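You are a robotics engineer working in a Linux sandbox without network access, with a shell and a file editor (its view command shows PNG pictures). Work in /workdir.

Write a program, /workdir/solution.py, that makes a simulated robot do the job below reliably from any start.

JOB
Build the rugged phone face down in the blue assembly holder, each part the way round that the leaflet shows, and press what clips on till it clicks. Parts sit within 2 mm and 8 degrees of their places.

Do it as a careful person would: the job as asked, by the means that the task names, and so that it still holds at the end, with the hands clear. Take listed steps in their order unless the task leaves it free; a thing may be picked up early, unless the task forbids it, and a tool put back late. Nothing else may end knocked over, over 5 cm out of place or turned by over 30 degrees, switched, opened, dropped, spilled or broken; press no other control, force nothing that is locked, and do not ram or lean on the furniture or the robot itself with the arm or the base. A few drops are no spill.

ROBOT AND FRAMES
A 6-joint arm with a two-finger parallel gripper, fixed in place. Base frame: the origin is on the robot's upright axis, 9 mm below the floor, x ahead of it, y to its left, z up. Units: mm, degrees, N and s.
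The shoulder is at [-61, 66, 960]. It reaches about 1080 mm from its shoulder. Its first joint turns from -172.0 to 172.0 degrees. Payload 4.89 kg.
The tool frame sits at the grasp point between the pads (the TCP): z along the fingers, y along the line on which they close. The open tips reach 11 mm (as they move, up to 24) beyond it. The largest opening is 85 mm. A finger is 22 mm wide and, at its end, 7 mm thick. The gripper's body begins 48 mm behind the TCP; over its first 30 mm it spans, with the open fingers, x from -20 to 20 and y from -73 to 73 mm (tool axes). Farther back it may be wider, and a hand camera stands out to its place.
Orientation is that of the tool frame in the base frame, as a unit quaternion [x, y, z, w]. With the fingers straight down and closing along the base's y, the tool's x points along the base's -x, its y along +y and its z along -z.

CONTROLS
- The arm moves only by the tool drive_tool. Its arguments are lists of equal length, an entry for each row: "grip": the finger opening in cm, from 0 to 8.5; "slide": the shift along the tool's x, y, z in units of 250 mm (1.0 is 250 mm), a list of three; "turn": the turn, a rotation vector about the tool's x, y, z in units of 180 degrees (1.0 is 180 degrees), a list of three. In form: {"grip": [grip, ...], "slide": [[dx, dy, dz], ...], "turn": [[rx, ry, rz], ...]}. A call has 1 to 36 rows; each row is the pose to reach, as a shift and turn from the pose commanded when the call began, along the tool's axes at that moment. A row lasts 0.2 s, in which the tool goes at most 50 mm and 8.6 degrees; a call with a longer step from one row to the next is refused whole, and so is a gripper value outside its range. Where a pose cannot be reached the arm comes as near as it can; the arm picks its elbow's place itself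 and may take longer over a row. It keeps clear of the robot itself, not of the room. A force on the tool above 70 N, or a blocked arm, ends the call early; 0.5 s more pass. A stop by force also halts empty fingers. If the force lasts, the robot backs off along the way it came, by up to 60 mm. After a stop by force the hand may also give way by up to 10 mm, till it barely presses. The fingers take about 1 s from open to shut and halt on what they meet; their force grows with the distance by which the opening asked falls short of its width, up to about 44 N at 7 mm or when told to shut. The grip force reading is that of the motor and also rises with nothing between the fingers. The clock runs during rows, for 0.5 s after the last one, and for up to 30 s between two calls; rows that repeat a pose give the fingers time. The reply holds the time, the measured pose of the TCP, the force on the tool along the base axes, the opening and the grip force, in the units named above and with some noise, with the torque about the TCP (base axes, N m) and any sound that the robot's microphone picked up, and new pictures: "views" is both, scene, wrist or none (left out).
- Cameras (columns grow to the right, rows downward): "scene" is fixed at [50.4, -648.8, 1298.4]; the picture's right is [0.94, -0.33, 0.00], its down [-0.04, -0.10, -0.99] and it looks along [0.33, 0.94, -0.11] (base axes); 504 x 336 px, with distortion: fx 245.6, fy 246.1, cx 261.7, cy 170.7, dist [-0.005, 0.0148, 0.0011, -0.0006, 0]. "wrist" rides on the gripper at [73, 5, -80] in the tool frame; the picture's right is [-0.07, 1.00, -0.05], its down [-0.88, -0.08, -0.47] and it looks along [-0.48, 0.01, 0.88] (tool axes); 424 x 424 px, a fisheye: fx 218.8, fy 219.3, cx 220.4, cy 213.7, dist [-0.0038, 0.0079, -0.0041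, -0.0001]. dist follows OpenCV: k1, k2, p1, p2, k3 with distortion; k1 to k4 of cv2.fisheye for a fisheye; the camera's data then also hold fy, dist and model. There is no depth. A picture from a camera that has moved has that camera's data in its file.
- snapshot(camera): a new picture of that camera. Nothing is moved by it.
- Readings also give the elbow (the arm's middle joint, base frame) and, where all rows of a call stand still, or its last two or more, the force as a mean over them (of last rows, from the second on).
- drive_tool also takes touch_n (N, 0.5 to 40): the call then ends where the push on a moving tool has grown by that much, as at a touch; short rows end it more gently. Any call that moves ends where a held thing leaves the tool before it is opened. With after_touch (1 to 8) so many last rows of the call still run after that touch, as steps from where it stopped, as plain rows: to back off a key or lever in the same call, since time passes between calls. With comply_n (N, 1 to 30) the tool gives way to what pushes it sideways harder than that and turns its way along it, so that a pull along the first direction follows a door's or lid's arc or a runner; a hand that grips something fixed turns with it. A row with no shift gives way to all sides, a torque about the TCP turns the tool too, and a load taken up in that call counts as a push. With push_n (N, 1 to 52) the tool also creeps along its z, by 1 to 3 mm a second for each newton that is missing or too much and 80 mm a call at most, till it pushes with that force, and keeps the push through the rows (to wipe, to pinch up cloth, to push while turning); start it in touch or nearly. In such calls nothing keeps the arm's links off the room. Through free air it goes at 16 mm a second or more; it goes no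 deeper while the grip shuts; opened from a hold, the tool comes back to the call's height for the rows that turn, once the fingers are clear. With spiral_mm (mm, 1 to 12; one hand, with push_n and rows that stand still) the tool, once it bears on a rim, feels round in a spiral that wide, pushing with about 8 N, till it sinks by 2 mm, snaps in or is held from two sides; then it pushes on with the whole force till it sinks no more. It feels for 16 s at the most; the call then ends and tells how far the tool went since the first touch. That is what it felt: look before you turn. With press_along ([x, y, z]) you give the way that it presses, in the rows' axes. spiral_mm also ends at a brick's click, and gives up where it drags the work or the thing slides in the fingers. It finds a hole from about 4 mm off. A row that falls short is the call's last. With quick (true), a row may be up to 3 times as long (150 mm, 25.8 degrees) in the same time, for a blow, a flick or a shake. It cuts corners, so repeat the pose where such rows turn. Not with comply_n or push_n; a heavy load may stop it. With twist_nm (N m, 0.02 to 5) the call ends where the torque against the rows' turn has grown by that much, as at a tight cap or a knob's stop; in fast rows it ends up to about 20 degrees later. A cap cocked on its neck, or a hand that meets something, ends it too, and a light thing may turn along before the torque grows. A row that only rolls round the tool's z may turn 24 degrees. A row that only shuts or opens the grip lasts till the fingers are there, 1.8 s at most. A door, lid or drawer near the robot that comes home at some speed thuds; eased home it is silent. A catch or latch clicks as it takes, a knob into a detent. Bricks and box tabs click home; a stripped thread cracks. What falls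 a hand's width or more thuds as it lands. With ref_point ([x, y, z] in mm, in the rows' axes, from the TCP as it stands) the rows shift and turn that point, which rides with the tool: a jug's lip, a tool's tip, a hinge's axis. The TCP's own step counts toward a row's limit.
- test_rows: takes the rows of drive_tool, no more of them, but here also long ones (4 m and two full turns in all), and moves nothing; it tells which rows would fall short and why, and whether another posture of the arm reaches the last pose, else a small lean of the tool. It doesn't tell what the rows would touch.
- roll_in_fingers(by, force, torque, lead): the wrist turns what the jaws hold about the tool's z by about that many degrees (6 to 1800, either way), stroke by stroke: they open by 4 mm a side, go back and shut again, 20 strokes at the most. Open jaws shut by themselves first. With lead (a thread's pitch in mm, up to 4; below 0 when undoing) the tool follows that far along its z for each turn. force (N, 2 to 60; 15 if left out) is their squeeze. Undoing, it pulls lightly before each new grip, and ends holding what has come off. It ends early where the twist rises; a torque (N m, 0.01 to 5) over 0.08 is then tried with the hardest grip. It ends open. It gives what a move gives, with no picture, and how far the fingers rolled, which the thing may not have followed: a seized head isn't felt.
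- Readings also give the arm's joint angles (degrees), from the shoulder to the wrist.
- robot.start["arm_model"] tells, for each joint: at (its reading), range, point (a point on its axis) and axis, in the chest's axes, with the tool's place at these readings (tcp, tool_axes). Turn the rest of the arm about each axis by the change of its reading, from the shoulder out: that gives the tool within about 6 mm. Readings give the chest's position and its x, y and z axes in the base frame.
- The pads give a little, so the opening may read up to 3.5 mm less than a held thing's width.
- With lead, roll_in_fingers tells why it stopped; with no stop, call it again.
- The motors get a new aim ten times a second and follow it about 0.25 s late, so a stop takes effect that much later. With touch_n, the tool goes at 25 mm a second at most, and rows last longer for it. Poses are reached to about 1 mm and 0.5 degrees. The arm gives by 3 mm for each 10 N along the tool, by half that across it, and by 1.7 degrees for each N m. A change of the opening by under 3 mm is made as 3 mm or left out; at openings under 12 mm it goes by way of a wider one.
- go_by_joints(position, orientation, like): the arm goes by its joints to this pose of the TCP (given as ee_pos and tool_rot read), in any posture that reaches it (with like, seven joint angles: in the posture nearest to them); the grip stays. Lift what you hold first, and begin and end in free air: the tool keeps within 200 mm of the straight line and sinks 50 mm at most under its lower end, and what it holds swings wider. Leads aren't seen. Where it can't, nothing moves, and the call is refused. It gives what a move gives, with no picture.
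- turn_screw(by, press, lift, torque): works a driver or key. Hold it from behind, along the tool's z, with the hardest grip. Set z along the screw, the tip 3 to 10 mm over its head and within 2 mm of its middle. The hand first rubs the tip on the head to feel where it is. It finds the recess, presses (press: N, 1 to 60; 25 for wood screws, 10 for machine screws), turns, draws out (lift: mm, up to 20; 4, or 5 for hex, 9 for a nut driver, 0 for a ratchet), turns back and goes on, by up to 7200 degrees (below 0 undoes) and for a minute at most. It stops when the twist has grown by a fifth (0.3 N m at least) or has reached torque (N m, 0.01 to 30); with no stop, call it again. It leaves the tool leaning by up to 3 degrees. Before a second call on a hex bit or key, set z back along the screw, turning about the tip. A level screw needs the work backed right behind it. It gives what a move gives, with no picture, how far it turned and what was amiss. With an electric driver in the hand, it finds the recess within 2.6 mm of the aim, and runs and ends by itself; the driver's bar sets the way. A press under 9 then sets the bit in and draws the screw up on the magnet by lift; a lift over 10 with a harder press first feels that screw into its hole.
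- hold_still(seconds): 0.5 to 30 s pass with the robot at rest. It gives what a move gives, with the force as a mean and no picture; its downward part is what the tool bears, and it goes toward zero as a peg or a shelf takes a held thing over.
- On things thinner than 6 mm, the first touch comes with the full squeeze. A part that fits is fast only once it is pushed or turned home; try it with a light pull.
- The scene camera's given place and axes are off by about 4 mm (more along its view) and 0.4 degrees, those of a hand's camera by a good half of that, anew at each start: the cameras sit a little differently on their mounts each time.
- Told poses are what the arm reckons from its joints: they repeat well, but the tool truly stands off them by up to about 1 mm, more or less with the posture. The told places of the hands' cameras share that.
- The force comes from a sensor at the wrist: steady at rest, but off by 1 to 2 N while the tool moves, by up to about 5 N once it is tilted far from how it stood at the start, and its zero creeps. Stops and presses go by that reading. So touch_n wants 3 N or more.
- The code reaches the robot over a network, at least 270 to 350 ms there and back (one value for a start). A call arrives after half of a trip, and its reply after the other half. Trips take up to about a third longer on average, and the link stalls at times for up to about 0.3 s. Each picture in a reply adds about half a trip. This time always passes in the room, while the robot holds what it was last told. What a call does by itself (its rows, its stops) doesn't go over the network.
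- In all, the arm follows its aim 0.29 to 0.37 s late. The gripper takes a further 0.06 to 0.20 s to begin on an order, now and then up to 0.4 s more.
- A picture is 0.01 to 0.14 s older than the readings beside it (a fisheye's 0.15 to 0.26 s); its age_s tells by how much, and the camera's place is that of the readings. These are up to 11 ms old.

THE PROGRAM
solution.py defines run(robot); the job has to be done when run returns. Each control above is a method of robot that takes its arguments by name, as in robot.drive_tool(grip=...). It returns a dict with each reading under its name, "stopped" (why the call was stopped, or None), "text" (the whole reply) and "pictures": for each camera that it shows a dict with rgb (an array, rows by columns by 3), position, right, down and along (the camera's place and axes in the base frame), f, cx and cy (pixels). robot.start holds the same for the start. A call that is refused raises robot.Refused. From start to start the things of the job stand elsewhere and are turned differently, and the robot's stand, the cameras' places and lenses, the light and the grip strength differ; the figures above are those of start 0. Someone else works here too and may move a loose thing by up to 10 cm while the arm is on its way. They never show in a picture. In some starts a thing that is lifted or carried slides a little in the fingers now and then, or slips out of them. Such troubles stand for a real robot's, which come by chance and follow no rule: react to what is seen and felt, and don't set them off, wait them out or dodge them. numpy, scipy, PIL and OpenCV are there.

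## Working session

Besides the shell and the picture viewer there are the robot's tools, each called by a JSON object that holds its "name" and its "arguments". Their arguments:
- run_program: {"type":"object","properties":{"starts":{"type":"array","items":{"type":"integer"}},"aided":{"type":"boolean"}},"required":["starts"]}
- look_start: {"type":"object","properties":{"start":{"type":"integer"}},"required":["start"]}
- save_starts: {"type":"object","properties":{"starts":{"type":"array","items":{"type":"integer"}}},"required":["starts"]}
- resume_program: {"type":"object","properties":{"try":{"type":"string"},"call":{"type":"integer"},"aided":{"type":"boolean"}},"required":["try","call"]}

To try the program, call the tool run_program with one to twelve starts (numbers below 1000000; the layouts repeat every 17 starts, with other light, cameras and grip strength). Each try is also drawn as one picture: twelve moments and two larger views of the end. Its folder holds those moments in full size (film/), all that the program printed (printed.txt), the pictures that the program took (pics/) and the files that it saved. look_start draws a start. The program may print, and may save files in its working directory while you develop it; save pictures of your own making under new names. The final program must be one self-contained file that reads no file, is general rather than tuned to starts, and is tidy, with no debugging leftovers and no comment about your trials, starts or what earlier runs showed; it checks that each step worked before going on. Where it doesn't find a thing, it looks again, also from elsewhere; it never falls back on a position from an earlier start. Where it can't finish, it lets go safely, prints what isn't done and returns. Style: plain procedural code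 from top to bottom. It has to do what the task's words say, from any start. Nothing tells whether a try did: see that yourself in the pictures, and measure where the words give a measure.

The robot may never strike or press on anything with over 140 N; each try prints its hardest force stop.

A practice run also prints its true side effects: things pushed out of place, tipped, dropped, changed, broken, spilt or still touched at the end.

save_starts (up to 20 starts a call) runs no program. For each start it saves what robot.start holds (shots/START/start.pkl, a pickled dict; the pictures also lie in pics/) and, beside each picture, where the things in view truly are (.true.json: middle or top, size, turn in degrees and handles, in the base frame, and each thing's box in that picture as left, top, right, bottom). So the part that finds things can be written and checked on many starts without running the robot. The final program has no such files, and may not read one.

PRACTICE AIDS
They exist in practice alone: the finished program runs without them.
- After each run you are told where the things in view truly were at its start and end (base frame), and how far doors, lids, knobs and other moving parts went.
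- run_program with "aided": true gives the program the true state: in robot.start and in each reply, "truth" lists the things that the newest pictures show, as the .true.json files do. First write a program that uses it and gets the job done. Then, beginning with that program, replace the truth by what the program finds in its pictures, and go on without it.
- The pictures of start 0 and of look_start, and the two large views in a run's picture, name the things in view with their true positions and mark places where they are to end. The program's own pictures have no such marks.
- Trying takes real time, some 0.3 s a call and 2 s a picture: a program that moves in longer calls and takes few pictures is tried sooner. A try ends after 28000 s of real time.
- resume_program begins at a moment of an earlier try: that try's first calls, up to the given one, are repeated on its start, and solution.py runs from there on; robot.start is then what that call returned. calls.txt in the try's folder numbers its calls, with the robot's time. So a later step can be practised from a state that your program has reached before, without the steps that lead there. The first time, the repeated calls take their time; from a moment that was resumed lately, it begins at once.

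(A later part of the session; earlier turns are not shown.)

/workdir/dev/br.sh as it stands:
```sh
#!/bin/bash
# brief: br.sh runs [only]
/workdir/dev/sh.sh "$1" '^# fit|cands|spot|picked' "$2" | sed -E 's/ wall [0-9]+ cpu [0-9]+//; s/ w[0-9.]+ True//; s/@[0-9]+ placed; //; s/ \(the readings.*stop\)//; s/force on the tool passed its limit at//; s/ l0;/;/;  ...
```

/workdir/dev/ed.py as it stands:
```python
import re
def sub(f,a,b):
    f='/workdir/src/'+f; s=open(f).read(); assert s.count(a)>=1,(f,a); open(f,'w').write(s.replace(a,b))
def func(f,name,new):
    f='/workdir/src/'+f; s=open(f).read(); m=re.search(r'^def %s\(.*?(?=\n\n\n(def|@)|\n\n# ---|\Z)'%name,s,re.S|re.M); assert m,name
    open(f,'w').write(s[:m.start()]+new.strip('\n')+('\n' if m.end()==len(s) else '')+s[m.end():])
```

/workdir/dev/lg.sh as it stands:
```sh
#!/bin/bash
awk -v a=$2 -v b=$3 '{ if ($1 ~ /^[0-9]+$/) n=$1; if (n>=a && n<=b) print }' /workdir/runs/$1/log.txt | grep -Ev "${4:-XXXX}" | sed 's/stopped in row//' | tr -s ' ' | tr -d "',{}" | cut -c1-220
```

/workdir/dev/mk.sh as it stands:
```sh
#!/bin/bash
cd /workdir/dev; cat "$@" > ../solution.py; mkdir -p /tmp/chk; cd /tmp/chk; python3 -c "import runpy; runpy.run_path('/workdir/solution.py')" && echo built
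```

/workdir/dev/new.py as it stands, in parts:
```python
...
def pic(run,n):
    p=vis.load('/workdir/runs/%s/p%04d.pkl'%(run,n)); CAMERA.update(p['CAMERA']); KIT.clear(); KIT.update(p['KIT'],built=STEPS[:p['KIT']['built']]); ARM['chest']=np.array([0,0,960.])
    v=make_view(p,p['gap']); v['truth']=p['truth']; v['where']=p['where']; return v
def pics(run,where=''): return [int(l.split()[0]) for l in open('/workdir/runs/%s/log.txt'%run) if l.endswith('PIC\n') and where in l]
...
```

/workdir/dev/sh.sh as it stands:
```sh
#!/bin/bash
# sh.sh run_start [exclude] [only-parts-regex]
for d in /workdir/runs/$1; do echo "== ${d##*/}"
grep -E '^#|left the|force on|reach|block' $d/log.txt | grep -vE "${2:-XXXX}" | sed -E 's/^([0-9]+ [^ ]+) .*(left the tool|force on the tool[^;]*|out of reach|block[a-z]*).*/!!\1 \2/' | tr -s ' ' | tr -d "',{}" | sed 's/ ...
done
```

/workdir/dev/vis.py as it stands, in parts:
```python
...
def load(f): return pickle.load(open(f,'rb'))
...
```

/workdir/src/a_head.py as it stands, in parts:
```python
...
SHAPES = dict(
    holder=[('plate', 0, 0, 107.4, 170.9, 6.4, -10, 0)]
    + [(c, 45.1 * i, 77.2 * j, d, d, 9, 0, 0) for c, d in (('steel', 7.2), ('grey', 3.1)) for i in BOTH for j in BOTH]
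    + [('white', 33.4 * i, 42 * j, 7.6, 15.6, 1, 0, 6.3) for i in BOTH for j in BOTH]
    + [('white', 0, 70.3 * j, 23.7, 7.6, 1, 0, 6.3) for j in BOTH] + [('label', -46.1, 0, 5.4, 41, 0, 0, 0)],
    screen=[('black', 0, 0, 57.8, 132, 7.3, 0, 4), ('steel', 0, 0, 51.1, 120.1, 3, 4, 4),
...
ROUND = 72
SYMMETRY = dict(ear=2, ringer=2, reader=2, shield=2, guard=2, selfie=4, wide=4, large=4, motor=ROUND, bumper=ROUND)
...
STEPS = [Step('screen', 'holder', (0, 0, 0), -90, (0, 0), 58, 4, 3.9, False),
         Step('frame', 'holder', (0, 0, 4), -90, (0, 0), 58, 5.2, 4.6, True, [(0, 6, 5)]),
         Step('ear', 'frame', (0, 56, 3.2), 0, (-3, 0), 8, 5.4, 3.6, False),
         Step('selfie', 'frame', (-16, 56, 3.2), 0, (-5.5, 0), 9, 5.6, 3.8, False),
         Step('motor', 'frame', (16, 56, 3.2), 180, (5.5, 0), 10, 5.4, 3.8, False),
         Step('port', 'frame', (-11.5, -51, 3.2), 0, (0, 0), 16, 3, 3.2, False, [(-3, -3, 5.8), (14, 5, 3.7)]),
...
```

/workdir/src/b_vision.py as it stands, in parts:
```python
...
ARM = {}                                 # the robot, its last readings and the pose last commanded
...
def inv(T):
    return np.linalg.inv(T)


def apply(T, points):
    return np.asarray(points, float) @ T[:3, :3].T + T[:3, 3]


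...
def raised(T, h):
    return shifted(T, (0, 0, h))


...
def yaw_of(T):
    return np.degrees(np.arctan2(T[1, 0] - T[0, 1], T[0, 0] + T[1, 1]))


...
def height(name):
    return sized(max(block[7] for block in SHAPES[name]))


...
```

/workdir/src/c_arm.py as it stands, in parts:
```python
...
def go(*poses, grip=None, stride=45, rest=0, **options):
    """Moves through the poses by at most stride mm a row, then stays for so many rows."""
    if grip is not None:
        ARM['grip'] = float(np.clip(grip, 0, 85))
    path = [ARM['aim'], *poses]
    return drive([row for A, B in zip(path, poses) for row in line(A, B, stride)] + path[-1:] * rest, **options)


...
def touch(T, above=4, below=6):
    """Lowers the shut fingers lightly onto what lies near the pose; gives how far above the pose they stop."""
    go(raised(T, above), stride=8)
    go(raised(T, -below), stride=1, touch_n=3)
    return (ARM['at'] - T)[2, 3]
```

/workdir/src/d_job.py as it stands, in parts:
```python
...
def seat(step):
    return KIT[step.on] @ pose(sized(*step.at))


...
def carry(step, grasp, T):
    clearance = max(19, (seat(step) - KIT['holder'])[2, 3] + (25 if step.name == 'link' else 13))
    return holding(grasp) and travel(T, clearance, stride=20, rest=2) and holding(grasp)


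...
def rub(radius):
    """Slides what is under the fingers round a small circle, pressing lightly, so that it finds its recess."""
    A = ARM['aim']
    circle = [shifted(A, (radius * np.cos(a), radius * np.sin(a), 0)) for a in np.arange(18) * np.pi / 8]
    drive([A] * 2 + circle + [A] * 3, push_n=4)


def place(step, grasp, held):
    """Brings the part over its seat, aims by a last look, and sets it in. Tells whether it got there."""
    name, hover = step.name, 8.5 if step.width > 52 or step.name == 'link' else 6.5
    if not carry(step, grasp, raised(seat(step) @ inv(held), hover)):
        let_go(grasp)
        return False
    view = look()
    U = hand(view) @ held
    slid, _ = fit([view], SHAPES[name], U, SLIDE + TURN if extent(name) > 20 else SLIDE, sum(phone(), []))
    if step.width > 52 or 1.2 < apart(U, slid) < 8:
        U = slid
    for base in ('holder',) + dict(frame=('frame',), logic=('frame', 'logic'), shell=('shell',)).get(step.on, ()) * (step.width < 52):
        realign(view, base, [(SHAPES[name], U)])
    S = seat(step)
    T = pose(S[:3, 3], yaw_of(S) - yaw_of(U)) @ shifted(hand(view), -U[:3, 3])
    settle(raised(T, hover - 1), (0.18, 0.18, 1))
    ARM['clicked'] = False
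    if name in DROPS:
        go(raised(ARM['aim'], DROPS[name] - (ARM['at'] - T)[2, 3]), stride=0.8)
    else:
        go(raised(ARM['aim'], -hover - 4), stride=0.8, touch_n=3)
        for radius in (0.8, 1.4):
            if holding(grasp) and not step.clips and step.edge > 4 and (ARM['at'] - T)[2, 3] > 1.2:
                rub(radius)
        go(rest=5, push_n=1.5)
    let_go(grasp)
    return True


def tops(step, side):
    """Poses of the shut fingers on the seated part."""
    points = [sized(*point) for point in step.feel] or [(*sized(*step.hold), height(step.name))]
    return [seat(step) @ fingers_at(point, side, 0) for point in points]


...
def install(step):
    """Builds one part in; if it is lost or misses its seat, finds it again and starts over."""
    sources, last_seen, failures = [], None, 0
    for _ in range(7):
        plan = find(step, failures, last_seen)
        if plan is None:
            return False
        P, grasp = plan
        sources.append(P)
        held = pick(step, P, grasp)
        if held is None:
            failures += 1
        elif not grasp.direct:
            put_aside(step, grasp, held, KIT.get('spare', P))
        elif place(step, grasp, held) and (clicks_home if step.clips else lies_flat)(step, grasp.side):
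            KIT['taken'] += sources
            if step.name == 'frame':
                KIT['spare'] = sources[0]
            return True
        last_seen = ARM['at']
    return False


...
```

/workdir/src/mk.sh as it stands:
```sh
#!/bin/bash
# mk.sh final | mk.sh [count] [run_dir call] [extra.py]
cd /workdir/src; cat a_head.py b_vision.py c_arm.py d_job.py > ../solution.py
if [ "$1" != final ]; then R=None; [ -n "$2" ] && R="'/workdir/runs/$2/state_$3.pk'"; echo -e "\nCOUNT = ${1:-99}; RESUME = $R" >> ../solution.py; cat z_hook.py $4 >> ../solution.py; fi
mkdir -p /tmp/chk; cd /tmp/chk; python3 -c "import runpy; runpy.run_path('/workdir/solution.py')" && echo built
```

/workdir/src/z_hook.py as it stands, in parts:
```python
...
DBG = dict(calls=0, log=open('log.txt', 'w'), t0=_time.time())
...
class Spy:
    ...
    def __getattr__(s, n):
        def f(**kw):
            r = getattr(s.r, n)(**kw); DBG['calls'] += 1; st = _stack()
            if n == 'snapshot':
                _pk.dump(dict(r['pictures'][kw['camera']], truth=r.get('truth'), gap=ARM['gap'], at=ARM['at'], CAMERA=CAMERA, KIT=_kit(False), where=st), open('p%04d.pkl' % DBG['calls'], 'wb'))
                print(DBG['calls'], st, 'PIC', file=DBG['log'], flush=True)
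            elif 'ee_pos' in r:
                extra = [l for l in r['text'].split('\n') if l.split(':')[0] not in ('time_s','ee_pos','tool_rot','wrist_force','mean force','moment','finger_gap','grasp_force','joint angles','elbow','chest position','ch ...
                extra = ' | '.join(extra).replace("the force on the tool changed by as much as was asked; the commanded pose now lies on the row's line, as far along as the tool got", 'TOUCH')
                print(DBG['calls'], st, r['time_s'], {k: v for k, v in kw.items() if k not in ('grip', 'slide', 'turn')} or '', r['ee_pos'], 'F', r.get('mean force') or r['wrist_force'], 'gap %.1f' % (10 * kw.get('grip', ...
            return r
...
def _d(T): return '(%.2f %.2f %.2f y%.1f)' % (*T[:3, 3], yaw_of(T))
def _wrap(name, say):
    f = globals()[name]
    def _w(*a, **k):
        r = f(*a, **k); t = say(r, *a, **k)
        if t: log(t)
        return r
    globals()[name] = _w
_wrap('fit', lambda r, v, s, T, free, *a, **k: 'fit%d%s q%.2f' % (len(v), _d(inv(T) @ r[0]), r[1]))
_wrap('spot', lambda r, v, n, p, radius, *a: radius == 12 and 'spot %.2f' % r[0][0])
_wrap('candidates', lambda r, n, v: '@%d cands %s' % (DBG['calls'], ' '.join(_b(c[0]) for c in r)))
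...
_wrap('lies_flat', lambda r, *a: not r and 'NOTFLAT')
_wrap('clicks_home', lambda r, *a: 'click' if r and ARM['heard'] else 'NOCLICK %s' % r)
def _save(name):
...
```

```bash
cd /workdir/dev; cat > tr.py <<'E'
from new import *
# tr.py run name : true pose history of a thing
last={}
for n in pics(sys.argv[1]):
    p=vis.load('/workdir/runs/%s/p%04d.pkl'%(sys.argv[1],n))
    for t in p['truth'] or []:
        if any(k in t['name'] for k in sys.argv[2:]):
            s=(t['centre'],t['yaw'],t['tilt'])
            if s not in last.setdefault(t['name'],[]): last[t['name']].append(s); print(n,p['where'],STEPS[p['KIT']['built']].name,t['name'],str(s).replace('.0',''))
E
python3 tr.py 027_start14 selfie; ./lg.sh 027_start14 134 141; ./lg.sh 027_start7 529 575 'settle|pick ' | cut -c1-130; ./lg.sh 027_start3 50 54 
```

```text
4 find_holder/look_down screen red selfie camera ([590, 239, 757], -83, 0)
130 place selfie red selfie camera ([651, 401, 766], 5, 1)
154 place motor red selfie camera ([652, 401, 760], 5, 0)
175 place port red selfie camera ([652, 401, 760], 4, 0)
341 inspect/look_over battery red selfie camera ([652, 400, 760], 5, 0)
401 place shell red selfie camera ([656, 421, 753], -86, 0)
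134 place 298.4 push_n: 1.5 [651.3 405.6 782.5] F [-0.5 0.92 1.32] gap 2.3 8.4 38.7 
135 place/let_go 300.2 [651.3 405.6 782.6] F [-0.47 0.94 0.73] gap 12.4 12.1 0.1 
136 place/let_go 301.7 [651.3 405.9 797.1] F [-0.4 1.0 0.2] gap 12.4 12.1 0.1 
# @136 placed
137 lies_flat 303.7 [651.3 405.7 796.1] F [-0.42 0.7 0.22] gap 0.0 0.0 35.6 
138 lies_flat/touch 304.8 [651.4 405.8 789.8] F [0.2 1.2 0.4] gap 0.0 0.0 35.3 
139 lies_flat/touch 307.3 touch_n: 3 [651.4 405.9 786.0] F [-0.6 0.8 1.0] gap 0.0 0.0 36.6 8: TOUCH
# touch -0.21
140 lies_flat 308.6 [651.6 405.8 798.1] F [-0.4 0.6 -0.3] gap 0.0 0.0 35.5 
# STATE selfie 140 wall 262 cpu 60
# @140 cands (485.4 241.2 752.9 y0.0) (539.9 245.4 752.9 y0.0) (586.1 196.1 752.9 y0.0)
141 inspect/look_over/travel 318.1 [535.7 241.7 811.8] F [-0.52 0.16 0.02] gap 85.0 84.7 0.1 
529 inspect/look_over PIC
# spot 0.89
# fit1(0.58 0.07 0.00 y0.0) q0.96
# fit3(0.02 0.37 -1.76 y0.0) q0.97
530 inspect/level_of 1244.5 [603.9 180.5 801.1] F [-0.65 0.3 -0.14] gap 0.0 0.0 38.8 
531 inspect/level_of/touch 1245.8 [604.2 180.6 793.3] F [-0.8 0.4 -0.2] gap 0.0 0.0 38.1 
532 inspect/level_of/touch 1248.4 touch_n: 3 [604.1 180.8 787.4] F [-0.3 0.7 0.2] gap 0.0 0.0 38.8 9: TOUCH
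# touch 1.86
533 inspect/level_of 1249.8 [603.9 180.9 802.9] F [-0.2 0.2 -0.5] gap 0.0 0.0 38.1 
# fit1(-0.02 -0.37 0.00 y0.0) q0.96
534 inspect 1251.6 [609.5 180.2 797.5] F [-0.82 0.14 -0.13] gap 33.7 34.0 0.1 
535 inspect PIC
# fit1(-0.31 -0.46 0.00 y0.0) q0.80
# fit2(-0.13 -0.07 0.00 y0.0) q0.88
# @535 plan (603.5 180.8 757.9 y-90.0) s-90 l0 w8.7 True
# picked gap 8.5
540 place/carry/travel 1265.3 [725.3 485.0 802.5] F [-0.57 0.14 -0.27] gap 2.7 8.5 37.8 
541 place PIC
# fit1(0.70 -2.43 -0.00 y0.0) q0.80
# fit1(-0.18 0.15 0.00 y0.0) q0.38
# fit1(0.62 -1.10 0.00 y-0.1) q0.92
547 place 1278.3 touch_n: 3 [728.4 484.9 799.2] F [-0.3 0.3 0.5] gap 2.7 8.5 37.3 7: TOUCH
548 place 1280.3 push_n: 1.5 [728.4 484.9 799.2] F [-0.56 0.14 1.72] gap 2.7 8.5 37.4 
549 place/let_go 1282.4 [728.1 485.0 797.8] F [-0.31 0.29 0.13] gap 12.7 12.2 0.0 
550 place/let_go 1284.0 [728.0 485.1 812.9] F [-0.5 0.4 -0.9] gap 12.7 12.2 0.1 
# @550 placed
551 clicks_home 1286.2 [725.4 484.0 812.3] F [-0.23 0.46 -0.63] gap 0.0 0.0 34.2 
552 clicks_home/touch 1287.5 [725.4 484.0 806.6] F [-0.4 0.3 -0.2] gap 0.0 0.0 34.7 
553 clicks_home/touch 1290.0 touch_n: 3 [725.4 484.1 802.3] F [-0.4 0.9 0.7] gap 0.0 0.0 34.4 8: TOUCH
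# touch 2.13
554 clicks_home 1293.0 push_n: 10 [725.8 484.3 802.1] F [-2.16 -0.53 9.41] gap 0.0 0.0 38.8 
555 clicks_home 1296.1 push_n: 18 [726.1 484.5 802.0] F [-1.8 -0.7 17.05] gap 0.0 0.0 39.1 
556 clicks_home 1299.2 push_n: 28 [726.4 484.5 801.9] F [-3.72 -0.31 26.74] gap 0.0 0.0 39.4 
557 clicks_home 1302.3 push_n: 40 [726.8 484.9 802.0] F [-6.67 -1.93 38.75] gap 0.0 0.0 39.8 
558 clicks_home 1305.4 push_n: 52 [727.2 485.2 801.9] F [-7.26 -3.36 50.48] gap 0.0 0.0 38.9 
559 clicks_home 1308.0 push_n: 3 [725.8 484.1 802.0] F [-0.45 0.54 13.18] gap 0.0 0.0 35.0 
560 clicks_home/rub 1313.6 push_n: 4 [725.3 484.4 801.9] F [-0.01 0.27 4.1] gap 0.0 0.0 38.7 
# RUB 1.2
561 clicks_home 1316.7 push_n: 10 [725.5 484.4 801.8] F [-1.16 -0.38 9.09] gap 0.0 0.0 38.8 
562 clicks_home 1319.9 push_n: 18 [725.9 484.5 801.6] F [-2.02 -1.41 16.88] gap 0.0 0.0 39.2 
563 clicks_home 1322.9 push_n: 28 [726.7 484.5 801.5] F [-2.38 -2.02 26.98] gap 0.0 0.0 38.6 
564 clicks_home 1326.0 push_n: 40 [727.9 484.9 801.4] F [-2.79 -1.55 38.51] gap 0.0 0.0 38.7 
565 clicks_home 1329.0 push_n: 52 [729.3 485.2 801.0] F [-2.67 -2.17 50.43] gap 0.0 0.0 38.8 
566 clicks_home 1331.6 push_n: 3 [724.9 484.0 801.9] F [2.52 1.75 13.64] gap 0.0 0.0 34.7 
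567 clicks_home/rub 1337.2 push_n: 4 [725.7 483.8 801.9] F [0.27 0.29 3.98] gap 0.0 0.0 38.8 
# RUB 2.2
568 clicks_home 1340.4 push_n: 10 [726.0 484.1 801.7] F [-0.8 0.04 9.09] gap 0.0 0.0 39.3 
569 clicks_home 1343.4 push_n: 18 [726.4 484.4 801.5] F [-1.17 0.07 16.98] gap 0.0 0.0 38.6 
570 clicks_home 1346.5 push_n: 28 [727.1 485.0 801.4] F [-1.82 -0.34 26.7] gap 0.0 0.0 39.1 
571 clicks_home 1348.4 push_n: 40 [728.0 484.7 796.7] F [-1.85 -0.28 34.52] gap 0.0 0.0 34.3 6: the force on the tool passed its l
572 clicks_home 1351.5 push_n: 52 [728.0 484.5 796.3] F [-11.26 -4.84 40.41] gap 0.0 0.0 38.3 
573 clicks_home 1354.1 push_n: 3 [728.0 484.7 796.9] F [-3.09 -0.74 12.62] gap 0.0 0.0 39.1 
574 clicks_home 1355.8 [727.6 485.1 810.9] F [-0.8 0.4 -1.4] gap 0.0 0.0 34.7 
# NOCLICK False
575 look_down 1359.6 [626.7 382.7 883.4] F [-0.2 0.5 -0.7] gap 85.0 85.3 0.0 
50 pick 104.8 [660.3 572.0 769.5] F [-0.77 -0.21 0.59] gap 49.7 55.6 22.8 
51 pick 106.2 [660.5 572.1 781.3] F [-0.4 -0.6 -1.7] gap 49.7 55.6 22.4 
# picked gap 55.6
52 place/carry/travel 109.2 [708.5 411.1 789.9] F [-0.7 0.3 -1.7] gap 49.7 49.6 0.1 11: the held thing left the tool; the commanded pose is now the measured one
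53 place/let_go 111.0 [708.7 410.9 790.0] F [-0.78 0.08 -1.04] gap 59.7 59.7 0.1 
54 place/let_go 112.5 [708.3 410.4 804.8] F [-0.9 -0.3 0.0] gap 59.7 59.7 0.2 
# @54 LOST
```

```bash
cd /workdir/dev; grep -h -B0 "heard" ../runs/027*/log.txt | awk '{print $2, $5}' | sort | uniq -c | tr -s ' \n' ' '; python3 - <<'E'
from ed import *
D='d_job.py'; A='a_head.py'
func(D,'lies_flat','''
def lies_flat(T):
    """Feels whether the part lies down in its recess, and helps it in if it rides on the rim."""
    go(raised(T, 10), grip=0, rest=4)
    proud = touch(T)
    for radius in (1.2, 2.2):
        if 0.9 < proud < 3:
            rub(radius)
            proud = (ARM['at'] - T)[2, 3]
    go(raised(ARM['aim'], 12), stride=6)
    return -1.5 < proud < 0.9
''')
func(D,'clicks_home','''
def clicks_home(T):
    """Presses the part, harder by degrees, until it clicks; but not while it stands too high to be on its clips."""
    go(raised(T, 12), grip=0, rest=4)
    proud = touch(T, 6)
    for radius in (0, 1.2, 2.2):
        if radius and -1.5 < proud < 4:
            rub(radius)
            proud = (ARM['at'] - T)[2, 3]
        for force in (8, 13, 19, 26, 34, 43, 52):
            if -1.5 < proud < 1.9 and not ARM['clicked'] and not go(rest=10, push_n=force):
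                break
        go(rest=8, push_n=3)
        proud = (ARM['at'] - T)[2, 3]
        if ARM['clicked']:
            break
    go(raised(ARM['aim'], 15), stride=5)
    return ARM['clicked']


def seated(step, side):
    first, *others = tops(step, side)
    return (clicks_home if step.clips else lies_flat)(first) and all(map(lies_flat, others))
''')
sub(D,"(clicks_home if step.clips else lies_flat)(step, grasp.side)","seated(step, grasp.side)")
sub(D,"carry(step, grasp, raised(seat(step) @ inv(held), hover))","carry(step, grasp, raised(seat(step) @ inv(held), 13 if step.on == 'shell' else hover))")
sub('z_hook.py',"'click' if r and ARM['heard'] else 'NOCLICK %s' % r","'click%s' % DBG.get('f') if r else 'NOCLICK'")
sub('z_hook.py',"            if n == 'snapshot':\n","            if r.get('heard'): DBG['f'] = kw.get('push_n', 0)\n            if n == 'snapshot':\n                DBG['truth'] = r.get('truth')\n")
sub('z_hook.py',"_wrap('spot'","""NAMES = dict(screen='screen', frame='mid frame', ear='ear sp', selfie='selfie', motor='coin', port='port board', ringer='ringer', logic='logic', large='large cam', wide='wide cam', reader='reader', shield='shield', battery='phone battery', link='link', shell='back shell', guard='guard', bumper='bumper')
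def _inhand(r, v, s, T, free, *a, **k):
    if _sys._getframe(2).f_code.co_name not in ('place', 'in_fingers'): return
    name = [n for n in SHAPES if SHAPES[n] is s][0]; d = inv(T) @ r[0]
    ts = [(apply(inv(T), t['centre']) - (0, 0, height(name) / 2), t) for t in DBG['truth'] or [] if NAMES[name] in t['name']]
    off, t = min(ts, key=lambda e: np.linalg.norm(e[0])) if ts else (np.zeros(3), dict(tilt=0, yaw=yaw_of(T)))
    dy = (t['yaw'] - yaw_of(T) + 45) % 90 - 45 if SYMMETRY.get(name) != ROUND else 0
    if abs(off).max() > 1.7 or t['tilt'] > 2 or abs(dy) > 2 or np.hypot(*d[:2, 3]) > 1.2: return 'SLID true %s y%.0f tilt %s fit %s' % (np.round(off, 1), dy, t['tilt'], _d(d))
_wrap('fit', _inhand)
_wrap('spot'""")
E
cd ../src; ./mk.sh
```

```text
 35 20 clicks_home 10} 8 clicks_home 18} 3 clicks_home 28} 1 clicks_home 3} 4 clicks_home 40} 1 clicks_home 52} built
```

{"name": "run_program", "arguments": {"starts": [0,4,5,6,8,9,10,11,12,13,15,16], "aided": true}}

```text
start 0: the program ran to its end; ended at 1492 s after 617 calls; force stops 0; side effects: none; picture: runs/028_start0/film.png
truly, at the start (base frame, mm): touch screen module middle [572.0, 721.0, 764.0], turned -89.0 degrees; rugged phone battery middle [710.0, 636.0, 765.0], turned -89.0 degrees; metal mid frame middle [573.0, 634.0, 764.0], turned -89.0 degrees; orange back shell middle [574.0, 547.0, 767.0], turned -89.0 degrees; black lens guard middle [645.0, 182.0, 764.0], turned -90.0 degrees
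truly, at the end (base frame, mm): logic board middle [705.0, 381.0, 767.0], turned -87.0 degrees; red selfie camera middle [728.0, 399.0, 769.0], turned 4.0 degrees; ear speaker middle [729.0, 383.0, 768.0], turned -86.0 degrees; coin motor middle [731.0, 367.0, 768.0], turned 13.0 degrees; ringer speaker middle [623.0, 363.0, 769.0], turned -86.0 degrees; green port board middle [622.0, 387.0, 769.0], turned -86.0 degrees; rugged phone battery middle [660.0, 378.0, 769.0], turned -86.0 degrees; metal mid frame middle [674.0, 379.0, 765.0], turned -86.0 degrees; large camera middle [712.0, 398.0, 771.0], turned -176.0 degrees; blue wide camera middle [713.0, 382.0, 771.0], turned -177.0 degrees; copper shield can middle [709.0, 365.0, 770.0], turned -86.0 degrees; white card reader middle [695.0, 396.0, 770.0], turned 95.0 degrees; orange link strip middle [660.0, 385.0, 771.0], turned -95.0 degrees; orange back shell middle [574.0, 547.0, 767.0], turned -89.0 degrees; black lens guard middle [645.0, 182.0, 764.0], turned -90.0 degrees; black rubber bumper middle [594.0, 253.0, 764.0], turned -86.0 degrees
Not built in: link, shell, guard, bumper, bumper, bumper, bumper

start 4: the program ran to its end; ended at 1374 s after 587 calls; force stops 0; side effects: none; picture: runs/028_start4/film.png
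truly, at the start (base frame, mm): touch screen module middle [561.0, 670.0, 746.0], turned -86.0 degrees; logic board middle [692.0, 679.0, 745.0], turned 105.0 degrees; ringer speaker middle [650.0, 79.0, 748.0], turned -113.0 degrees; green port board middle [619.0, 246.0, 748.0], turned 89.0 degrees; rugged phone battery middle [701.0, 593.0, 747.0], turned -86.0 degrees; metal mid frame middle [566.0, 584.0, 746.0], turned -86.0 degrees; copper shield can middle [704.0, 125.0, 747.0], turned -98.0 degrees; orange link strip middle [707.0, 508.0, 746.0], turned -86.0 degrees; orange back shell middle [571.0, 499.0, 749.0], turned -86.0 degrees; black lens guard middle [608.0, 165.0, 747.0], turned -98.0 degrees; module board middle [633.0, 161.0, 738.0], turned -98.0 degrees; square microscope column middle [639.0, -64.0, 755.0], turned -89.0 degrees; black column foot middle [570.0, -172.0, 754.0], turned -89.0 degrees
truly, at the end (base frame, mm): orange back shell middle [703.0, 359.0, 755.0], turned -90.0 degrees; black lens guard middle [742.0, 366.0, 760.0], turned -90.0 degrees; black rubber bumper middle [758.0, 339.0, 760.0], turned -98.0 degrees; black rubber bumper middle [647.0, 338.0, 760.0], turned -98.0 degrees; black rubber bumper middle [758.0, 379.0, 760.0], turned -77.0 degrees; black rubber bumper middle [647.0, 378.0, 760.0], turned -83.0 degrees; leaflet middle [953.0, 324.0, 856.0], turned -95.0 degrees; module board middle [633.0, 161.0, 738.0], turned -98.0 degrees; phone parts board middle [620.0, 588.0, 741.0], turned -86.0 degrees; square microscope column middle [639.0, -64.0, 755.0], turned -89.0 degrees
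The phone is built.

start 5: the program ran to its end; ended at 599 s after 259 calls; force stops 1, the hardest at 78 N; side effects: none; picture: runs/028_start5/film.png
truly, at the start (base frame, mm): touch screen module middle [593.0, 706.0, 751.0], turned -74.0 degrees; logic board middle [717.0, 741.0, 750.0], turned -74.0 degrees; ringer speaker middle [788.0, 135.0, 752.0], turned -95.0 degrees; green port board middle [690.0, 265.0, 752.0], turned -65.0 degrees; rugged phone battery middle [739.0, 662.0, 752.0], turned -74.0 degrees; metal mid frame middle [615.0, 627.0, 751.0], turned -74.0 degrees; copper shield can middle [826.0, 198.0, 751.0], turned -75.0 degrees; orange link strip middle [761.0, 584.0, 751.0], turned -74.0 degrees; orange back shell middle [637.0, 548.0, 754.0], turned -74.0 degrees; black lens guard middle [713.0, 194.0, 751.0], turned -75.0 degrees; phone parts board middle [665.0, 641.0, 746.0], turned -74.0 degrees; module board middle [739.0, 201.0, 743.0], turned -75.0 degrees
truly, at the end (base frame, mm): touch screen module middle [723.0, 423.0, 748.0], turned -85.0 degrees; logic board middle [717.0, 741.0, 750.0], turned -74.0 degrees; red selfie camera middle [774.0, 442.0, 756.0], turned 5.0 degrees; ear speaker middle [775.0, 428.0, 756.0], turned 95.0 degrees; coin motor middle [777.0, 413.0, 756.0], turned 19.0 degrees; ringer speaker middle [788.0, 135.0, 752.0], turned -95.0 degrees; green port board middle [674.0, 429.0, 756.0], turned -85.0 degrees; rugged phone battery middle [739.0, 662.0, 752.0], turned -74.0 degrees; metal mid frame middle [723.0, 423.0, 752.0], turned -85.0 degrees; large camera middle [803.0, 292.0, 752.0], turned -49.0 degrees; blue wide camera middle [813.0, 246.0, 752.0], turned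 -75.0 degrees; copper shield can middle [826.0, 198.0, 751.0], turned -75.0 degrees; white card reader middle [836.0, 148.0, 751.0], turned 109.0 degrees; orange link strip middle [761.0, 584.0, 751.0], turned -74.0 degrees; orange back shell middle [637.0, 548.0, 754.0], turned -74.0 degrees; black lens guard middle [713.0, 194.0, 751.0], turned -75.0 degrees
Not built in: ringer, logic, large, wide, reader, shield, battery, link, shell, guard, bumper, bumper, bumper, bumper

start 6: the program ran to its end; ended at 1374 s after 607 calls; force stops 1, the hardest at 70 N; side effects: none; picture: runs/028_start6/film.png
truly, at the start (base frame, mm): touch screen module middle [486.0, 649.0, 759.0], turned -86.0 degrees; logic board middle [618.0, 660.0, 758.0], turned 114.0 degrees; ringer speaker middle [601.0, 77.0, 760.0], turned -91.0 degrees; green port board middle [553.0, 235.0, 760.0], turned -91.0 degrees; rugged phone battery middle [621.0, 577.0, 760.0], turned -86.0 degrees; metal mid frame middle [493.0, 567.0, 759.0], turned -86.0 degrees; copper shield can middle [653.0, 126.0, 760.0], turned 109.0 degrees; white card reader middle [602.0, 177.0, 760.0], turned 82.0 degrees; orange link strip middle [627.0, 497.0, 759.0], turned -86.0 degrees; orange back shell middle [499.0, 486.0, 762.0], turned -86.0 degrees; black lens guard middle [552.0, 156.0, 760.0], turned -91.0 degrees; module board middle [577.0, 156.0, 751.0], turned -91.0 degrees; phone parts board middle [544.0, 571.0, 754.0], turned -86.0 degrees; square microscope column middle [581.0, -57.0, 772.0], turned -87.0 degrees
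truly, at the end (base frame, mm): metal mid frame middle [636.0, 361.0, 761.0], turned -87.0 degrees; orange back shell middle [636.0, 361.0, 768.0], turned -87.0 degrees; black lens guard middle [672.0, 369.0, 773.0], turned -87.0 degrees; black rubber bumper middle [584.0, 339.0, 773.0], turned 105.0 degrees; black rubber bumper middle [687.0, 382.0, 773.0], turned 95.0 degrees; black rubber bumper middle [582.0, 377.0, 773.0], turned -94.0 degrees; black rubber bumper middle [689.0, 345.0, 773.0], turned -63.0 degrees; leaflet middle [899.0, 455.0, 881.0], turned -91.0 degrees; module board middle [577.0, 156.0, 751.0], turned -91.0 degrees; phone parts board middle [544.0, 571.0, 754.0], turned -86.0 degrees; square microscope column middle [581.0, -57.0, 772.0], turned -87.0 degrees
The phone is built.

start 8: the program ran to its end; ended at 949 s after 385 calls; force stops 0; side effects: none; picture: runs/028_start8/film.png
truly, at the start (base frame, mm): touch screen module middle [676.0, 523.0, 750.0], turned -91.0 degrees; logic board middle [809.0, 524.0, 749.0], turned -95.0 degrees; ringer speaker middle [666.0, -75.0, 750.0], turned 70.0 degrees; green port board middle [722.0, 75.0, 750.0], turned 26.0 degrees; rugged phone battery middle [811.0, 435.0, 751.0], turned -91.0 degrees; metal mid frame middle [675.0, 437.0, 750.0], turned -91.0 degrees; orange link strip middle [810.0, 350.0, 750.0], turned -91.0 degrees; orange back shell middle [674.0, 350.0, 753.0], turned -91.0 degrees; black lens guard middle [676.0, 20.0, 750.0], turned -131.0 degrees; black column foot middle [564.0, -307.0, 762.0], turned -95.0 degrees; square microscope column middle [654.0, -192.0, 763.0], turned -95.0 degrees; white focus mount middle [698.0, -318.0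, 770.0], turned -95.0 degrees; stand parts board middle [704.0, -278.0, 743.0], turned -95.0 degrees; microscope base middle [695.0, -495.0, 745.0], turned -95.0 degrees; stereo microscope head middle [828.0, -321.0, 798.0], turned -95.0 degrees
truly, at the end (base frame, mm): touch screen module middle [766.0, 211.0, 747.0], turned -95.0 degrees; logic board middle [809.0, 524.0, 749.0], turned -95.0 degrees; red selfie camera middle [823.0, 222.0, 755.0], turned -5.0 degrees; ear speaker middle [821.0, 207.0, 755.0], turned -95.0 degrees; coin motor middle [821.0, 191.0, 755.0], turned -41.0 degrees; ringer speaker middle [681.0, 15.0, 755.0], turned 16.0 degrees; green port board middle [717.0, 227.0, 755.0], turned -95.0 degrees; rugged phone battery middle [811.0, 435.0, 751.0], turned -91.0 degrees; metal mid frame middle [766.0, 211.0, 751.0], turned -95.0 degrees; large camera middle [800.0, 8.0, 750.0], turned -136.0 degrees; blue wide camera middle [769.0, -27.0, 750.0], turned -131.0 degrees; copper shield can middle [737.0, -65.0, 750.0], turned -131.0 degrees; orange link strip middle [810.0, 350.0, 750.0], turned -91.0 degrees; orange back shell middle [674.0, 350.0, 753.0], turned -91.0 degrees; black lens guard middle [676.0, 20.0, 750.0], turned -131.0 degrees; black rubber bumper middle [654.0, 72.0, 750.0], turned -131.0 degrees
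Not built in: ringer, logic, large, wide, reader, shield, battery, link, shell, guard, bumper, bumper, bumper, bumper

start 9: the program ran to its end; ended at 1525 s after 651 calls; force stops 0; side effects: none; picture: runs/028_start9/film.png
truly, at the start (base frame, mm): touch screen module middle [710.0, 600.0, 752.0], turned -91.0 degrees; logic board middle [839.0, 600.0, 752.0], turned 71.0 degrees; ringer speaker middle [767.0, 67.0, 753.0], turned 109.0 degrees; green port board middle [691.0, 196.0, 753.0], turned 80.0 degrees; rugged phone battery middle [837.0, 517.0, 753.0], turned -91.0 degrees; metal mid frame middle [709.0, 519.0, 753.0], turned -91.0 degrees; copper shield can middle [814.0, 124.0, 753.0], turned -81.0 degrees; orange link strip middle [835.0, 437.0, 753.0], turned -91.0 degrees; orange back shell middle [707.0, 438.0, 755.0], turned -91.0 degrees; black lens guard middle [699.0, 129.0, 753.0], turned -81.0 degrees; black column foot middle [562.0, -184.0, 764.0], turned -96.0 degrees; white focus mount middle [691.0, -198.0, 772.0], turned -96.0 degrees; square microscope column middle [651.0, -76.0, 765.0], turned -96.0 degrees; stand parts board middle [696.0, -160.0, 746.0], turned -96.0 degrees; microscope base middle [683.0, -376.0, 747.0], turned -96.0 degrees; stereo microscope head middle [814.0, -203.0, 798.0], turned -96.0 degrees
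truly, at the end (base frame, mm): orange back shell middle [771.0, 328.0, 761.0], turned -96.0 degrees; black lens guard middle [809.0, 331.0, 766.0], turned 84.0 degrees; black rubber bumper middle [721.0, 352.0, 766.0], turned 100.0 degrees; black rubber bumper middle [718.0, 315.0, 766.0], turned -87.0 degrees; black rubber bumper middle [825.0, 342.0, 766.0], turned -87.0 degrees; black rubber bumper middle [822.0, 305.0, 766.0], turned -69.0 degrees; module board middle [727.0, 134.0, 744.0], turned -81.0 degrees; leaflet middle [1074.0, 326.0, 873.0], turned -83.0 degrees; phone parts board middle [760.0, 518.0, 747.0], turned -91.0 degrees; square microscope column middle [651.0, -76.0, 765.0], turned -96.0 degrees
The phone is built.

start 10: the program ran to its end; ended at 1425 s after 653 calls; force stops 0; side effects: none; picture: runs/028_start10/film.png
truly, at the start (base frame, mm): touch screen module middle [761.0, 503.0, 755.0], turned -102.0 degrees; logic board middle [893.0, 469.0, 755.0], turned 84.0 degrees; ringer speaker middle [800.0, -122.0, 757.0], turned -98.0 degrees; green port board middle [707.0, 9.0, 757.0], turned 126.0 degrees; rugged phone battery middle [875.0, 391.0, 756.0], turned -102.0 degrees; metal mid frame middle [743.0, 419.0, 756.0], turned -102.0 degrees; copper shield can middle [837.0, -62.0, 757.0], turned -76.0 degrees; white card reader middle [846.0, -112.0, 757.0], turned 95.0 degrees; orange back shell middle [726.0, 336.0, 758.0], turned -102.0 degrees; black lens guard middle [731.0, -64.0, 757.0], turned -76.0 degrees; black column foot middle [571.0, -354.0, 767.0], turned -97.0 degrees; square microscope column middle [665.0, -242.0, 768.0], turned -97.0 degrees; stand parts board middle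 [712.0, -329.0, 749.0], turned -97.0 degrees; white focus mount middle [706.0, -369.0, 776.0], turned -97.0 degrees
truly, at the end (base frame, mm): touch screen module middle [788.0, 159.0, 752.0], turned -96.0 degrees; metal mid frame middle [788.0, 159.0, 757.0], turned -96.0 degrees; orange back shell middle [788.0, 159.0, 764.0], turned -96.0 degrees; black lens guard middle [827.0, 161.0, 770.0], turned 84.0 degrees; black rubber bumper middle [731.0, 145.0, 770.0], turned -52.0 degrees; black rubber bumper middle [845.0, 172.0, 770.0], turned -52.0 degrees; black rubber bumper middle [736.0, 184.0, 770.0], turned -88.0 degrees; module board middle [756.0, -57.0, 747.0], turned -76.0 degrees; square microscope column middle [665.0, -242.0, 768.0], turned -97.0 degrees; stand parts board middle [712.0, -329.0, 749.0], turned -97.0 degrees; white focus mount middle [706.0, -369.0, 776.0], turned -97.0 degrees; stereo microscope head middle [835.0, -375.0, 803.0], turned -97.0 degrees; black column foot middle [571.0, -354.0, 767.0], turned -97.0 degrees; leaflet middle [1063.0, 179.0, 880.0], turned -94.0 degrees
Not built in: bumper

start 11: the program ran to its end; ended at 527 s after 220 calls; force stops 1, the hardest at 70 N; side effects: none; picture: runs/028_start11/film.png
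truly, at the start (base frame, mm): touch screen module middle [624.0, 725.0, 745.0], turned -92.0 degrees; logic board middle [751.0, 722.0, 744.0], turned 100.0 degrees; ringer speaker middle [700.0, 113.0, 746.0], turned -91.0 degrees; green port board middle [655.0, 272.0, 746.0], turned -91.0 degrees; rugged phone battery middle [751.0, 640.0, 746.0], turned -92.0 degrees; metal mid frame middle [621.0, 643.0, 745.0], turned -92.0 degrees; copper shield can middle [749.0, 167.0, 745.0], turned -70.0 degrees; orange link strip middle [748.0, 560.0, 745.0], turned -92.0 degrees; orange back shell middle [619.0, 561.0, 748.0], turned -92.0 degrees; black lens guard middle [653.0, 193.0, 745.0], turned -91.0 degrees; square microscope column middle [615.0, -31.0, 758.0], turned -91.0 degrees; white focus mount middle [667.0, -152.0, 765.0], turned -91.0 degrees; black column foot middle [534.0, -150.0, 757.0], turned -91.0 degrees; stereo microscope head middle [794.0, -145.0, 792.0], turned -91.0 degrees; stand parts board middle [669.0, -112.0, 738.0], turned -91.0 degrees; microscope base middle [676.0, -329.0, 740.0], turned -91.0 degrees
truly, at the end (base frame, mm): touch screen module middle [696.0, 381.0, 742.0], turned -91.0 degrees; logic board middle [751.0, 722.0, 744.0], turned 100.0 degrees; red selfie camera middle [750.0, 396.0, 750.0], turned -1.0 degrees; ear speaker middle [749.0, 380.0, 749.0], turned 89.0 degrees; rugged phone battery middle [751.0, 640.0, 746.0], turned -92.0 degrees; metal mid frame middle [696.0, 381.0, 746.0], turned -91.0 degrees; orange link strip middle [748.0, 560.0, 745.0], turned -91.0 degrees; orange back shell middle [619.0, 561.0, 748.0], turned -92.0 degrees; phone parts board middle [673.0, 642.0, 740.0], turned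 -92.0 degrees; leaflet middle [943.0, 421.0, 874.0], turned -94.0 degrees
Not built in: motor, port, ringer, logic, large, wide, reader, shield, battery, link, shell, guard, bumper, bumper, bumper, bumper

start 12: the program ran to its end; ended at 1479 s after 667 calls; force stops 0; side effects: none; picture: runs/028_start12/film.png
truly, at the start (base frame, mm): touch screen module middle [623.0, 615.0, 752.0], turned -85.0 degrees; logic board middle [754.0, 629.0, 751.0], turned -88.0 degrees; ringer speaker middle [734.0, 73.0, 753.0], turned 122.0 degrees; green port board middle [618.0, 193.0, 753.0], turned -85.0 degrees; rugged phone battery middle [765.0, 541.0, 753.0], turned -85.0 degrees; metal mid frame middle [630.0, 530.0, 752.0], turned -85.0 degrees; copper shield can middle [763.0, 139.0, 752.0], turned -68.0 degrees; orange link strip middle [771.0, 457.0, 752.0], turned -85.0 degrees; orange back shell middle [650.0, 437.0, 755.0], turned -87.0 degrees; black lens guard middle [650.0, 121.0, 752.0], turned -68.0 degrees; square microscope column middle [686.0, -89.0, 764.0], turned -84.0 degrees; black column foot middle [621.0, -213.0, 763.0], turned -84.0 degrees; module board middle [676.0, 132.0, 743.0], turned -68.0 degrees; stand parts board middle [748.0, -162.0, 745.0], turned -84.0 degrees; white focus mount middle [750.0, -201.0, 771.0], turned -84.0 degrees
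truly, at the end (base frame, mm): touch screen module middle [720.0, 331.0, 749.0], turned -84.0 degrees; metal mid frame middle [720.0, 331.0, 754.0], turned -84.0 degrees; orange back shell middle [720.0, 331.0, 761.0], turned -84.0 degrees; black lens guard middle [758.0, 342.0, 766.0], turned 96.0 degrees; black rubber bumper middle [663.0, 345.0, 767.0], turned 117.0 degrees; black rubber bumper middle [783.0, 317.0, 768.0], turned -63.0 degrees; black rubber bumper middle [667.0, 306.0, 767.0], turned -64.0 degrees; black rubber bumper middle [773.0, 356.0, 767.0], turned 117.0 degrees; module board middle [676.0, 132.0, 743.0], turned -68.0 degrees; leaflet middle [969.0, 474.0, 873.0], turned -80.0 degrees; square microscope column middle [686.0, -89.0, 764.0], turned -84.0 degrees; phone parts board middle [684.0, 534.0, 747.0], turned -85.0 degrees; stand parts board middle [748.0, -162.0, 745.0], turned -84.0 degrees; stereo microscope head middle [873.0, -181.0, 798.0], turned -84.0 degrees; white focus mount middle [750.0, -201.0, 771.0], turned -84.0 degrees
Not built in: bumper

start 13: the program ran to its end; ended at 1409 s after 620 calls; force stops 0; side effects: none; picture: runs/028_start13/film.png
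truly, at the start (base frame, mm): touch screen module middle [604.0, 673.0, 753.0], turned -71.0 degrees; logic board middle [723.0, 712.0, 753.0], turned -88.0 degrees; green port board middle [714.0, 230.0, 755.0], turned 103.0 degrees; rugged phone battery middle [752.0, 638.0, 754.0], turned -71.0 degrees; metal mid frame middle [630.0, 596.0, 754.0], turned -71.0 degrees; orange link strip middle [778.0, 562.0, 754.0], turned -71.0 degrees; orange back shell middle [657.0, 519.0, 756.0], turned -71.0 degrees; black lens guard middle [727.0, 157.0, 755.0], turned -80.0 degrees
truly, at the end (base frame, mm): orange back shell middle [760.0, 394.0, 762.0], turned -84.0 degrees; black lens guard middle [796.0, 404.0, 767.0], turned 96.0 degrees; black rubber bumper middle [810.0, 418.0, 767.0], turned -96.0 degrees; black rubber bumper middle [709.0, 370.0, 767.0], turned -76.0 degrees; black rubber bumper middle [705.0, 407.0, 767.0], turned -73.0 degrees; black rubber bumper middle [814.0, 381.0, 767.0], turned 111.0 degrees; leaflet middle [1037.0, 296.0, 870.0], turned -99.0 degrees; module board middle [751.0, 161.0, 746.0], turned -80.0 degrees; phone parts board middle [679.0, 613.0, 749.0], turned -71.0 degrees; square microscope column middle [729.0, -27.0, 766.0], turned -84.0 degrees
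The phone is built.

start 15: the program ran to its end; ended at 912 s after 368 calls; force stops 0; side effects: none; picture: runs/028_start15/film.png
truly, at the start (base frame, mm): touch screen module middle [556.0, 650.0, 762.0], turned -66.0 degrees; logic board middle [674.0, 706.0, 762.0], turned -84.0 degrees; ringer speaker middle [764.0, 88.0, 763.0], turned 119.0 degrees; green port board middle [697.0, 228.0, 763.0], turned 78.0 degrees; rugged phone battery middle [707.0, 629.0, 763.0], turned -66.0 degrees; metal mid frame middle [590.0, 576.0, 763.0], turned -66.0 degrees; copper shield can middle [803.0, 140.0, 763.0], turned -83.0 degrees; orange link strip middle [740.0, 557.0, 763.0], turned -66.0 degrees; orange back shell middle [624.0, 502.0, 765.0], turned -66.0 degrees; black lens guard middle [702.0, 152.0, 763.0], turned -83.0 degrees; square microscope column middle [644.0, -72.0, 775.0], turned -86.0 degrees; black column foot middle [575.0, -196.0, 774.0], turned -86.0 degrees; stand parts board middle [705.0, -146.0, 756.0], turned -86.0 degrees; white focus mount middle [706.0, -186.0, 782.0], turned -86.0 degrees; module board middle [727.0, 155.0, 754.0], turned -83.0 degrees; stereo microscope head middle [831.0, -168.0, 809.0], turned -86.0 degrees
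truly, at the end (base frame, mm): touch screen module middle [687.0, 347.0, 759.0], turned -86.0 degrees; logic board middle [717.0, 349.0, 765.0], turned -85.0 degrees; red selfie camera middle [738.0, 366.0, 767.0], turned -175.0 degrees; ear speaker middle [739.0, 351.0, 767.0], turned 95.0 degrees; coin motor middle [741.0, 336.0, 767.0], turned -175.0 degrees; ringer speaker middle [640.0, 331.0, 767.0], turned 95.0 degrees; green port board middle [638.0, 353.0, 767.0], turned -85.0 degrees; rugged phone battery middle [707.0, 629.0, 763.0], turned -66.0 degrees; metal mid frame middle [687.0, 347.0, 764.0], turned -85.0 degrees; orange link strip middle [740.0, 557.0, 763.0], turned -65.0 degrees; orange back shell middle [624.0, 502.0, 765.0], turned -66.0 degrees; black lens guard middle [702.0, 152.0, 763.0], turned -83.0 degrees; phone parts board middle [637.0, 597.0, 757.0], turned -66.0 degrees; leaflet middle [945.0, 416.0, 871.0], turned -89.0 degrees; module board middle [727.0, 155.0, 754.0], turned -83.0 degrees
Not built in: large, wide, reader, shield, battery, link, shell, guard, bumper, bumper, bumper, bumper

start 16: the program ran to its end; ended at 1295 s after 590 calls; force stops 0; side effects: none; picture: runs/028_start16/film.png
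truly, at the start (base frame, mm): touch screen module middle [539.0, 732.0, 763.0], turned -85.0 degrees; ringer speaker middle [731.0, 119.0, 764.0], turned -71.0 degrees; green port board middle [632.0, 253.0, 764.0], turned -71.0 degrees; rugged phone battery middle [675.0, 651.0, 764.0], turned -87.0 degrees; metal mid frame middle [544.0, 645.0, 763.0], turned -87.0 degrees; orange link strip middle [679.0, 570.0, 763.0], turned -87.0 degrees; orange back shell middle [548.0, 561.0, 766.0], turned -87.0 degrees; black lens guard middle [657.0, 178.0, 763.0], turned -71.0 degrees
truly, at the end (base frame, mm): metal mid frame middle [679.0, 413.0, 764.0], turned -88.0 degrees; orange back shell middle [679.0, 413.0, 771.0], turned -88.0 degrees; black lens guard middle [717.0, 421.0, 777.0], turned 92.0 degrees; black rubber bumper middle [732.0, 434.0, 777.0], turned 109.0 degrees; black rubber bumper middle [625.0, 430.0, 777.0], turned 110.0 degrees; black rubber bumper middle [627.0, 392.0, 777.0], turned 107.0 degrees; black rubber bumper middle [733.0, 396.0, 777.0], turned 81.0 degrees; leaflet middle [973.0, 361.0, 889.0], turned -88.0 degrees; module board middle [681.0, 186.0, 755.0], turned -71.0 degrees; phone parts board middle [597.0, 647.0, 758.0], turned -87.0 degrees; square microscope column middle [620.0, -7.0, 774.0], turned -88.0 degrees
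The phone is built.
```

```bash
cd /workdir/dev; cat > an.sh <<'E'
#!/bin/bash
# anomalies only
/workdir/dev/br.sh "$1" '==|SLID|LOST|PICKFAIL|NOCLICK|NOTFLAT|!!|REDO' | sed -E 's/ \([0-9. -]+ y[-0-9.]+\)//g; s/ l0 w[0-9.]+ True//g; s/@[0-9]+ placed; //g; s/(@[0-9]+) REJECT; (@[0-9]+ REJECT; )*/\1 REJ; /g; s/place.carry.travel left the tool; @[0-9]+ //g; s/\[ */[/g; s/ y0 tilt 0//g; s/ 0 y-?0?\.0\)/)/g' | grep -v '^END$' | cut -c1-${2:-420}
E
chmod +x an.sh; ./an.sh '028*'
```

```text
== 028_start0
@275 s-90; PICKFAIL; t-2.23; @291 s-90; PICKFAIL; t-.47; @307 s-90; PICKFAIL; t-.59; @325 s-90; PICKFAIL; @336 REJ; t.25; @378 s-90; t1.14; click8; large 402
@521 s-90; SLID true [-.6 -.1 -4.1] y-0 tilt 0 fit; t.74; RUB 1.2; RUB 2.2; NOCLICK; @572 REJ; END
== 028_start10
@159 s180; SLID true [-.5 -.5 . ] fit; RUB .8; RUB 1.4; t-.20; motor 176
@409 s-90; SLID true [-1.5 .4 -2.9] y1 tilt 1 fit; t1.03; click8; t-.27; link 432
@567 s-90; SLID true [-.5 -.2 .9] y0 tilt 3 fit; t2.16; RUB 1.2; RUB 2.2; NOCLICK; @610 REJ; END
== 028_start11
@70 s-90; !!75 pick left the tool; PICKFAIL; t.01; @89 s-90; t1.40; RUB 1.2; !!124 seated/clicks_home  70 N; click52; frame 126
t-.16; @181 REJ; END
== 028_start12
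@353 s-90; SLID true [-.2 -1.8 . ] y-0 tilt 1 fit; t1.02; click13; reader 375
@430 REJ; @434 s-90; SLID true [.3 -.9 -4. ] fit; t1.02; click8; t-.48; link 456
@596 s-90; SLID true [-.5 -.6 -.6] y0 tilt 1 fit; t2.15; RUB 1.2; RUB 2.2; NOCLICK; @624 REJ; END
== 028_start13
@420 s-90 l-8 w11.3 False; aside; @436 s-90; SLID true [-1.1 -. -2.9] y0 tilt 3 fit; t.71; click13; t-.59; link 462
== 028_start15
t-7.64; @301 s-90; PICKFAIL; t-10.26; @317 s-90; PICKFAIL; @327 REJ; END
== 028_start16
@143 s180; SLID true [-.7 .1 .5] fit; RUB .8; t-.33; motor 160
@397 s-90; SLID true [-1.9 .1 -3.2] y-0 tilt 1 fit; t.73; click8; t-.57; link 423
@453 s0; SLID true [-.7 .1 1.7] y0 tilt 1 fit; t.80; click34; guard 475
@535 s-90; SLID true [-1.1 .2 1. ] y0 tilt 4 fit; t1.31; click13; bumper 562
@566 s-90; SLID true [-.6 .6 1. ] y0 tilt 1 fit; t2.11; RUB 1.2; click13; bumper 589
== 028_start4
t-.04; @114 s0; SLID true [.1 -1. -.4] y0 tilt 4 fit; t.02; ear 134
@138 s0; SLID true [. -1.2 -2.5] fit; RUB .8; RUB 1.4; t-.57; selfie 156
t.96; @164 s180; SLID true [-.1 -.5 -.8] y0 tilt 2 fit; RUB .8; RUB 1.4; t1.52; RUB 1.2; motor 185
@377 s-90; SLID true [-.1 -.5 .8] y-1 tilt 0 fit; t1.72; RUB 1.2; t-.28; battery 397
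@401 s-90; SLID true [.3 -.7 -3.9] fit; t.83; click13; t-.67; link 428
@541 s-90; SLID true [.3 -1.3 -1.1] fit; t1.81; click8; bumper 562
== 028_start5
@65 s-90; t1.23; !!95 seated/clicks_home  78 N; click52; frame 97
@214 REJ; END
== 028_start6
@68 s-90; t1.42; !!88 seated/clicks_home  70 N; click34; frame 90
@379 s-90; SLID true [-.4 .5 -2.8] y-0 tilt 1 fit; t.91; click13; t-.39; link 404
@540 s-90; SLID true [.2 -.6 .3] y0 tilt 1 fit; t2.10; RUB 1.2; RUB 2.2; NOCLICK; t3.10; @587 s-90; SLID true [-.2 1.3 -1.1] y0 tilt 85 fit; t1.40; click13; bumper 606
== 028_start8
@233 s180; !!238 LOST; @246 REJ; t-.16; @292 s180; PICKFAIL; @302 REJ; t-4.10; @310 s180; PICKFAIL; @320 REJ; t-3.42; @329 s180; PICKFAIL; @339 REJ; t-1.66; @348 s180; PICKFAIL; t-4.55; @364 s360; PICKFAIL; t-4.82; @380 s360; PICKFAIL; END
== 028_start9
@419 REJ; @462 s-90 l-2 w11.2 False; aside; @478 s-90; SLID true [-.5 .2 -2.9] y1 tilt 3 fit; t1.02; click13; t-.58; link 505
```

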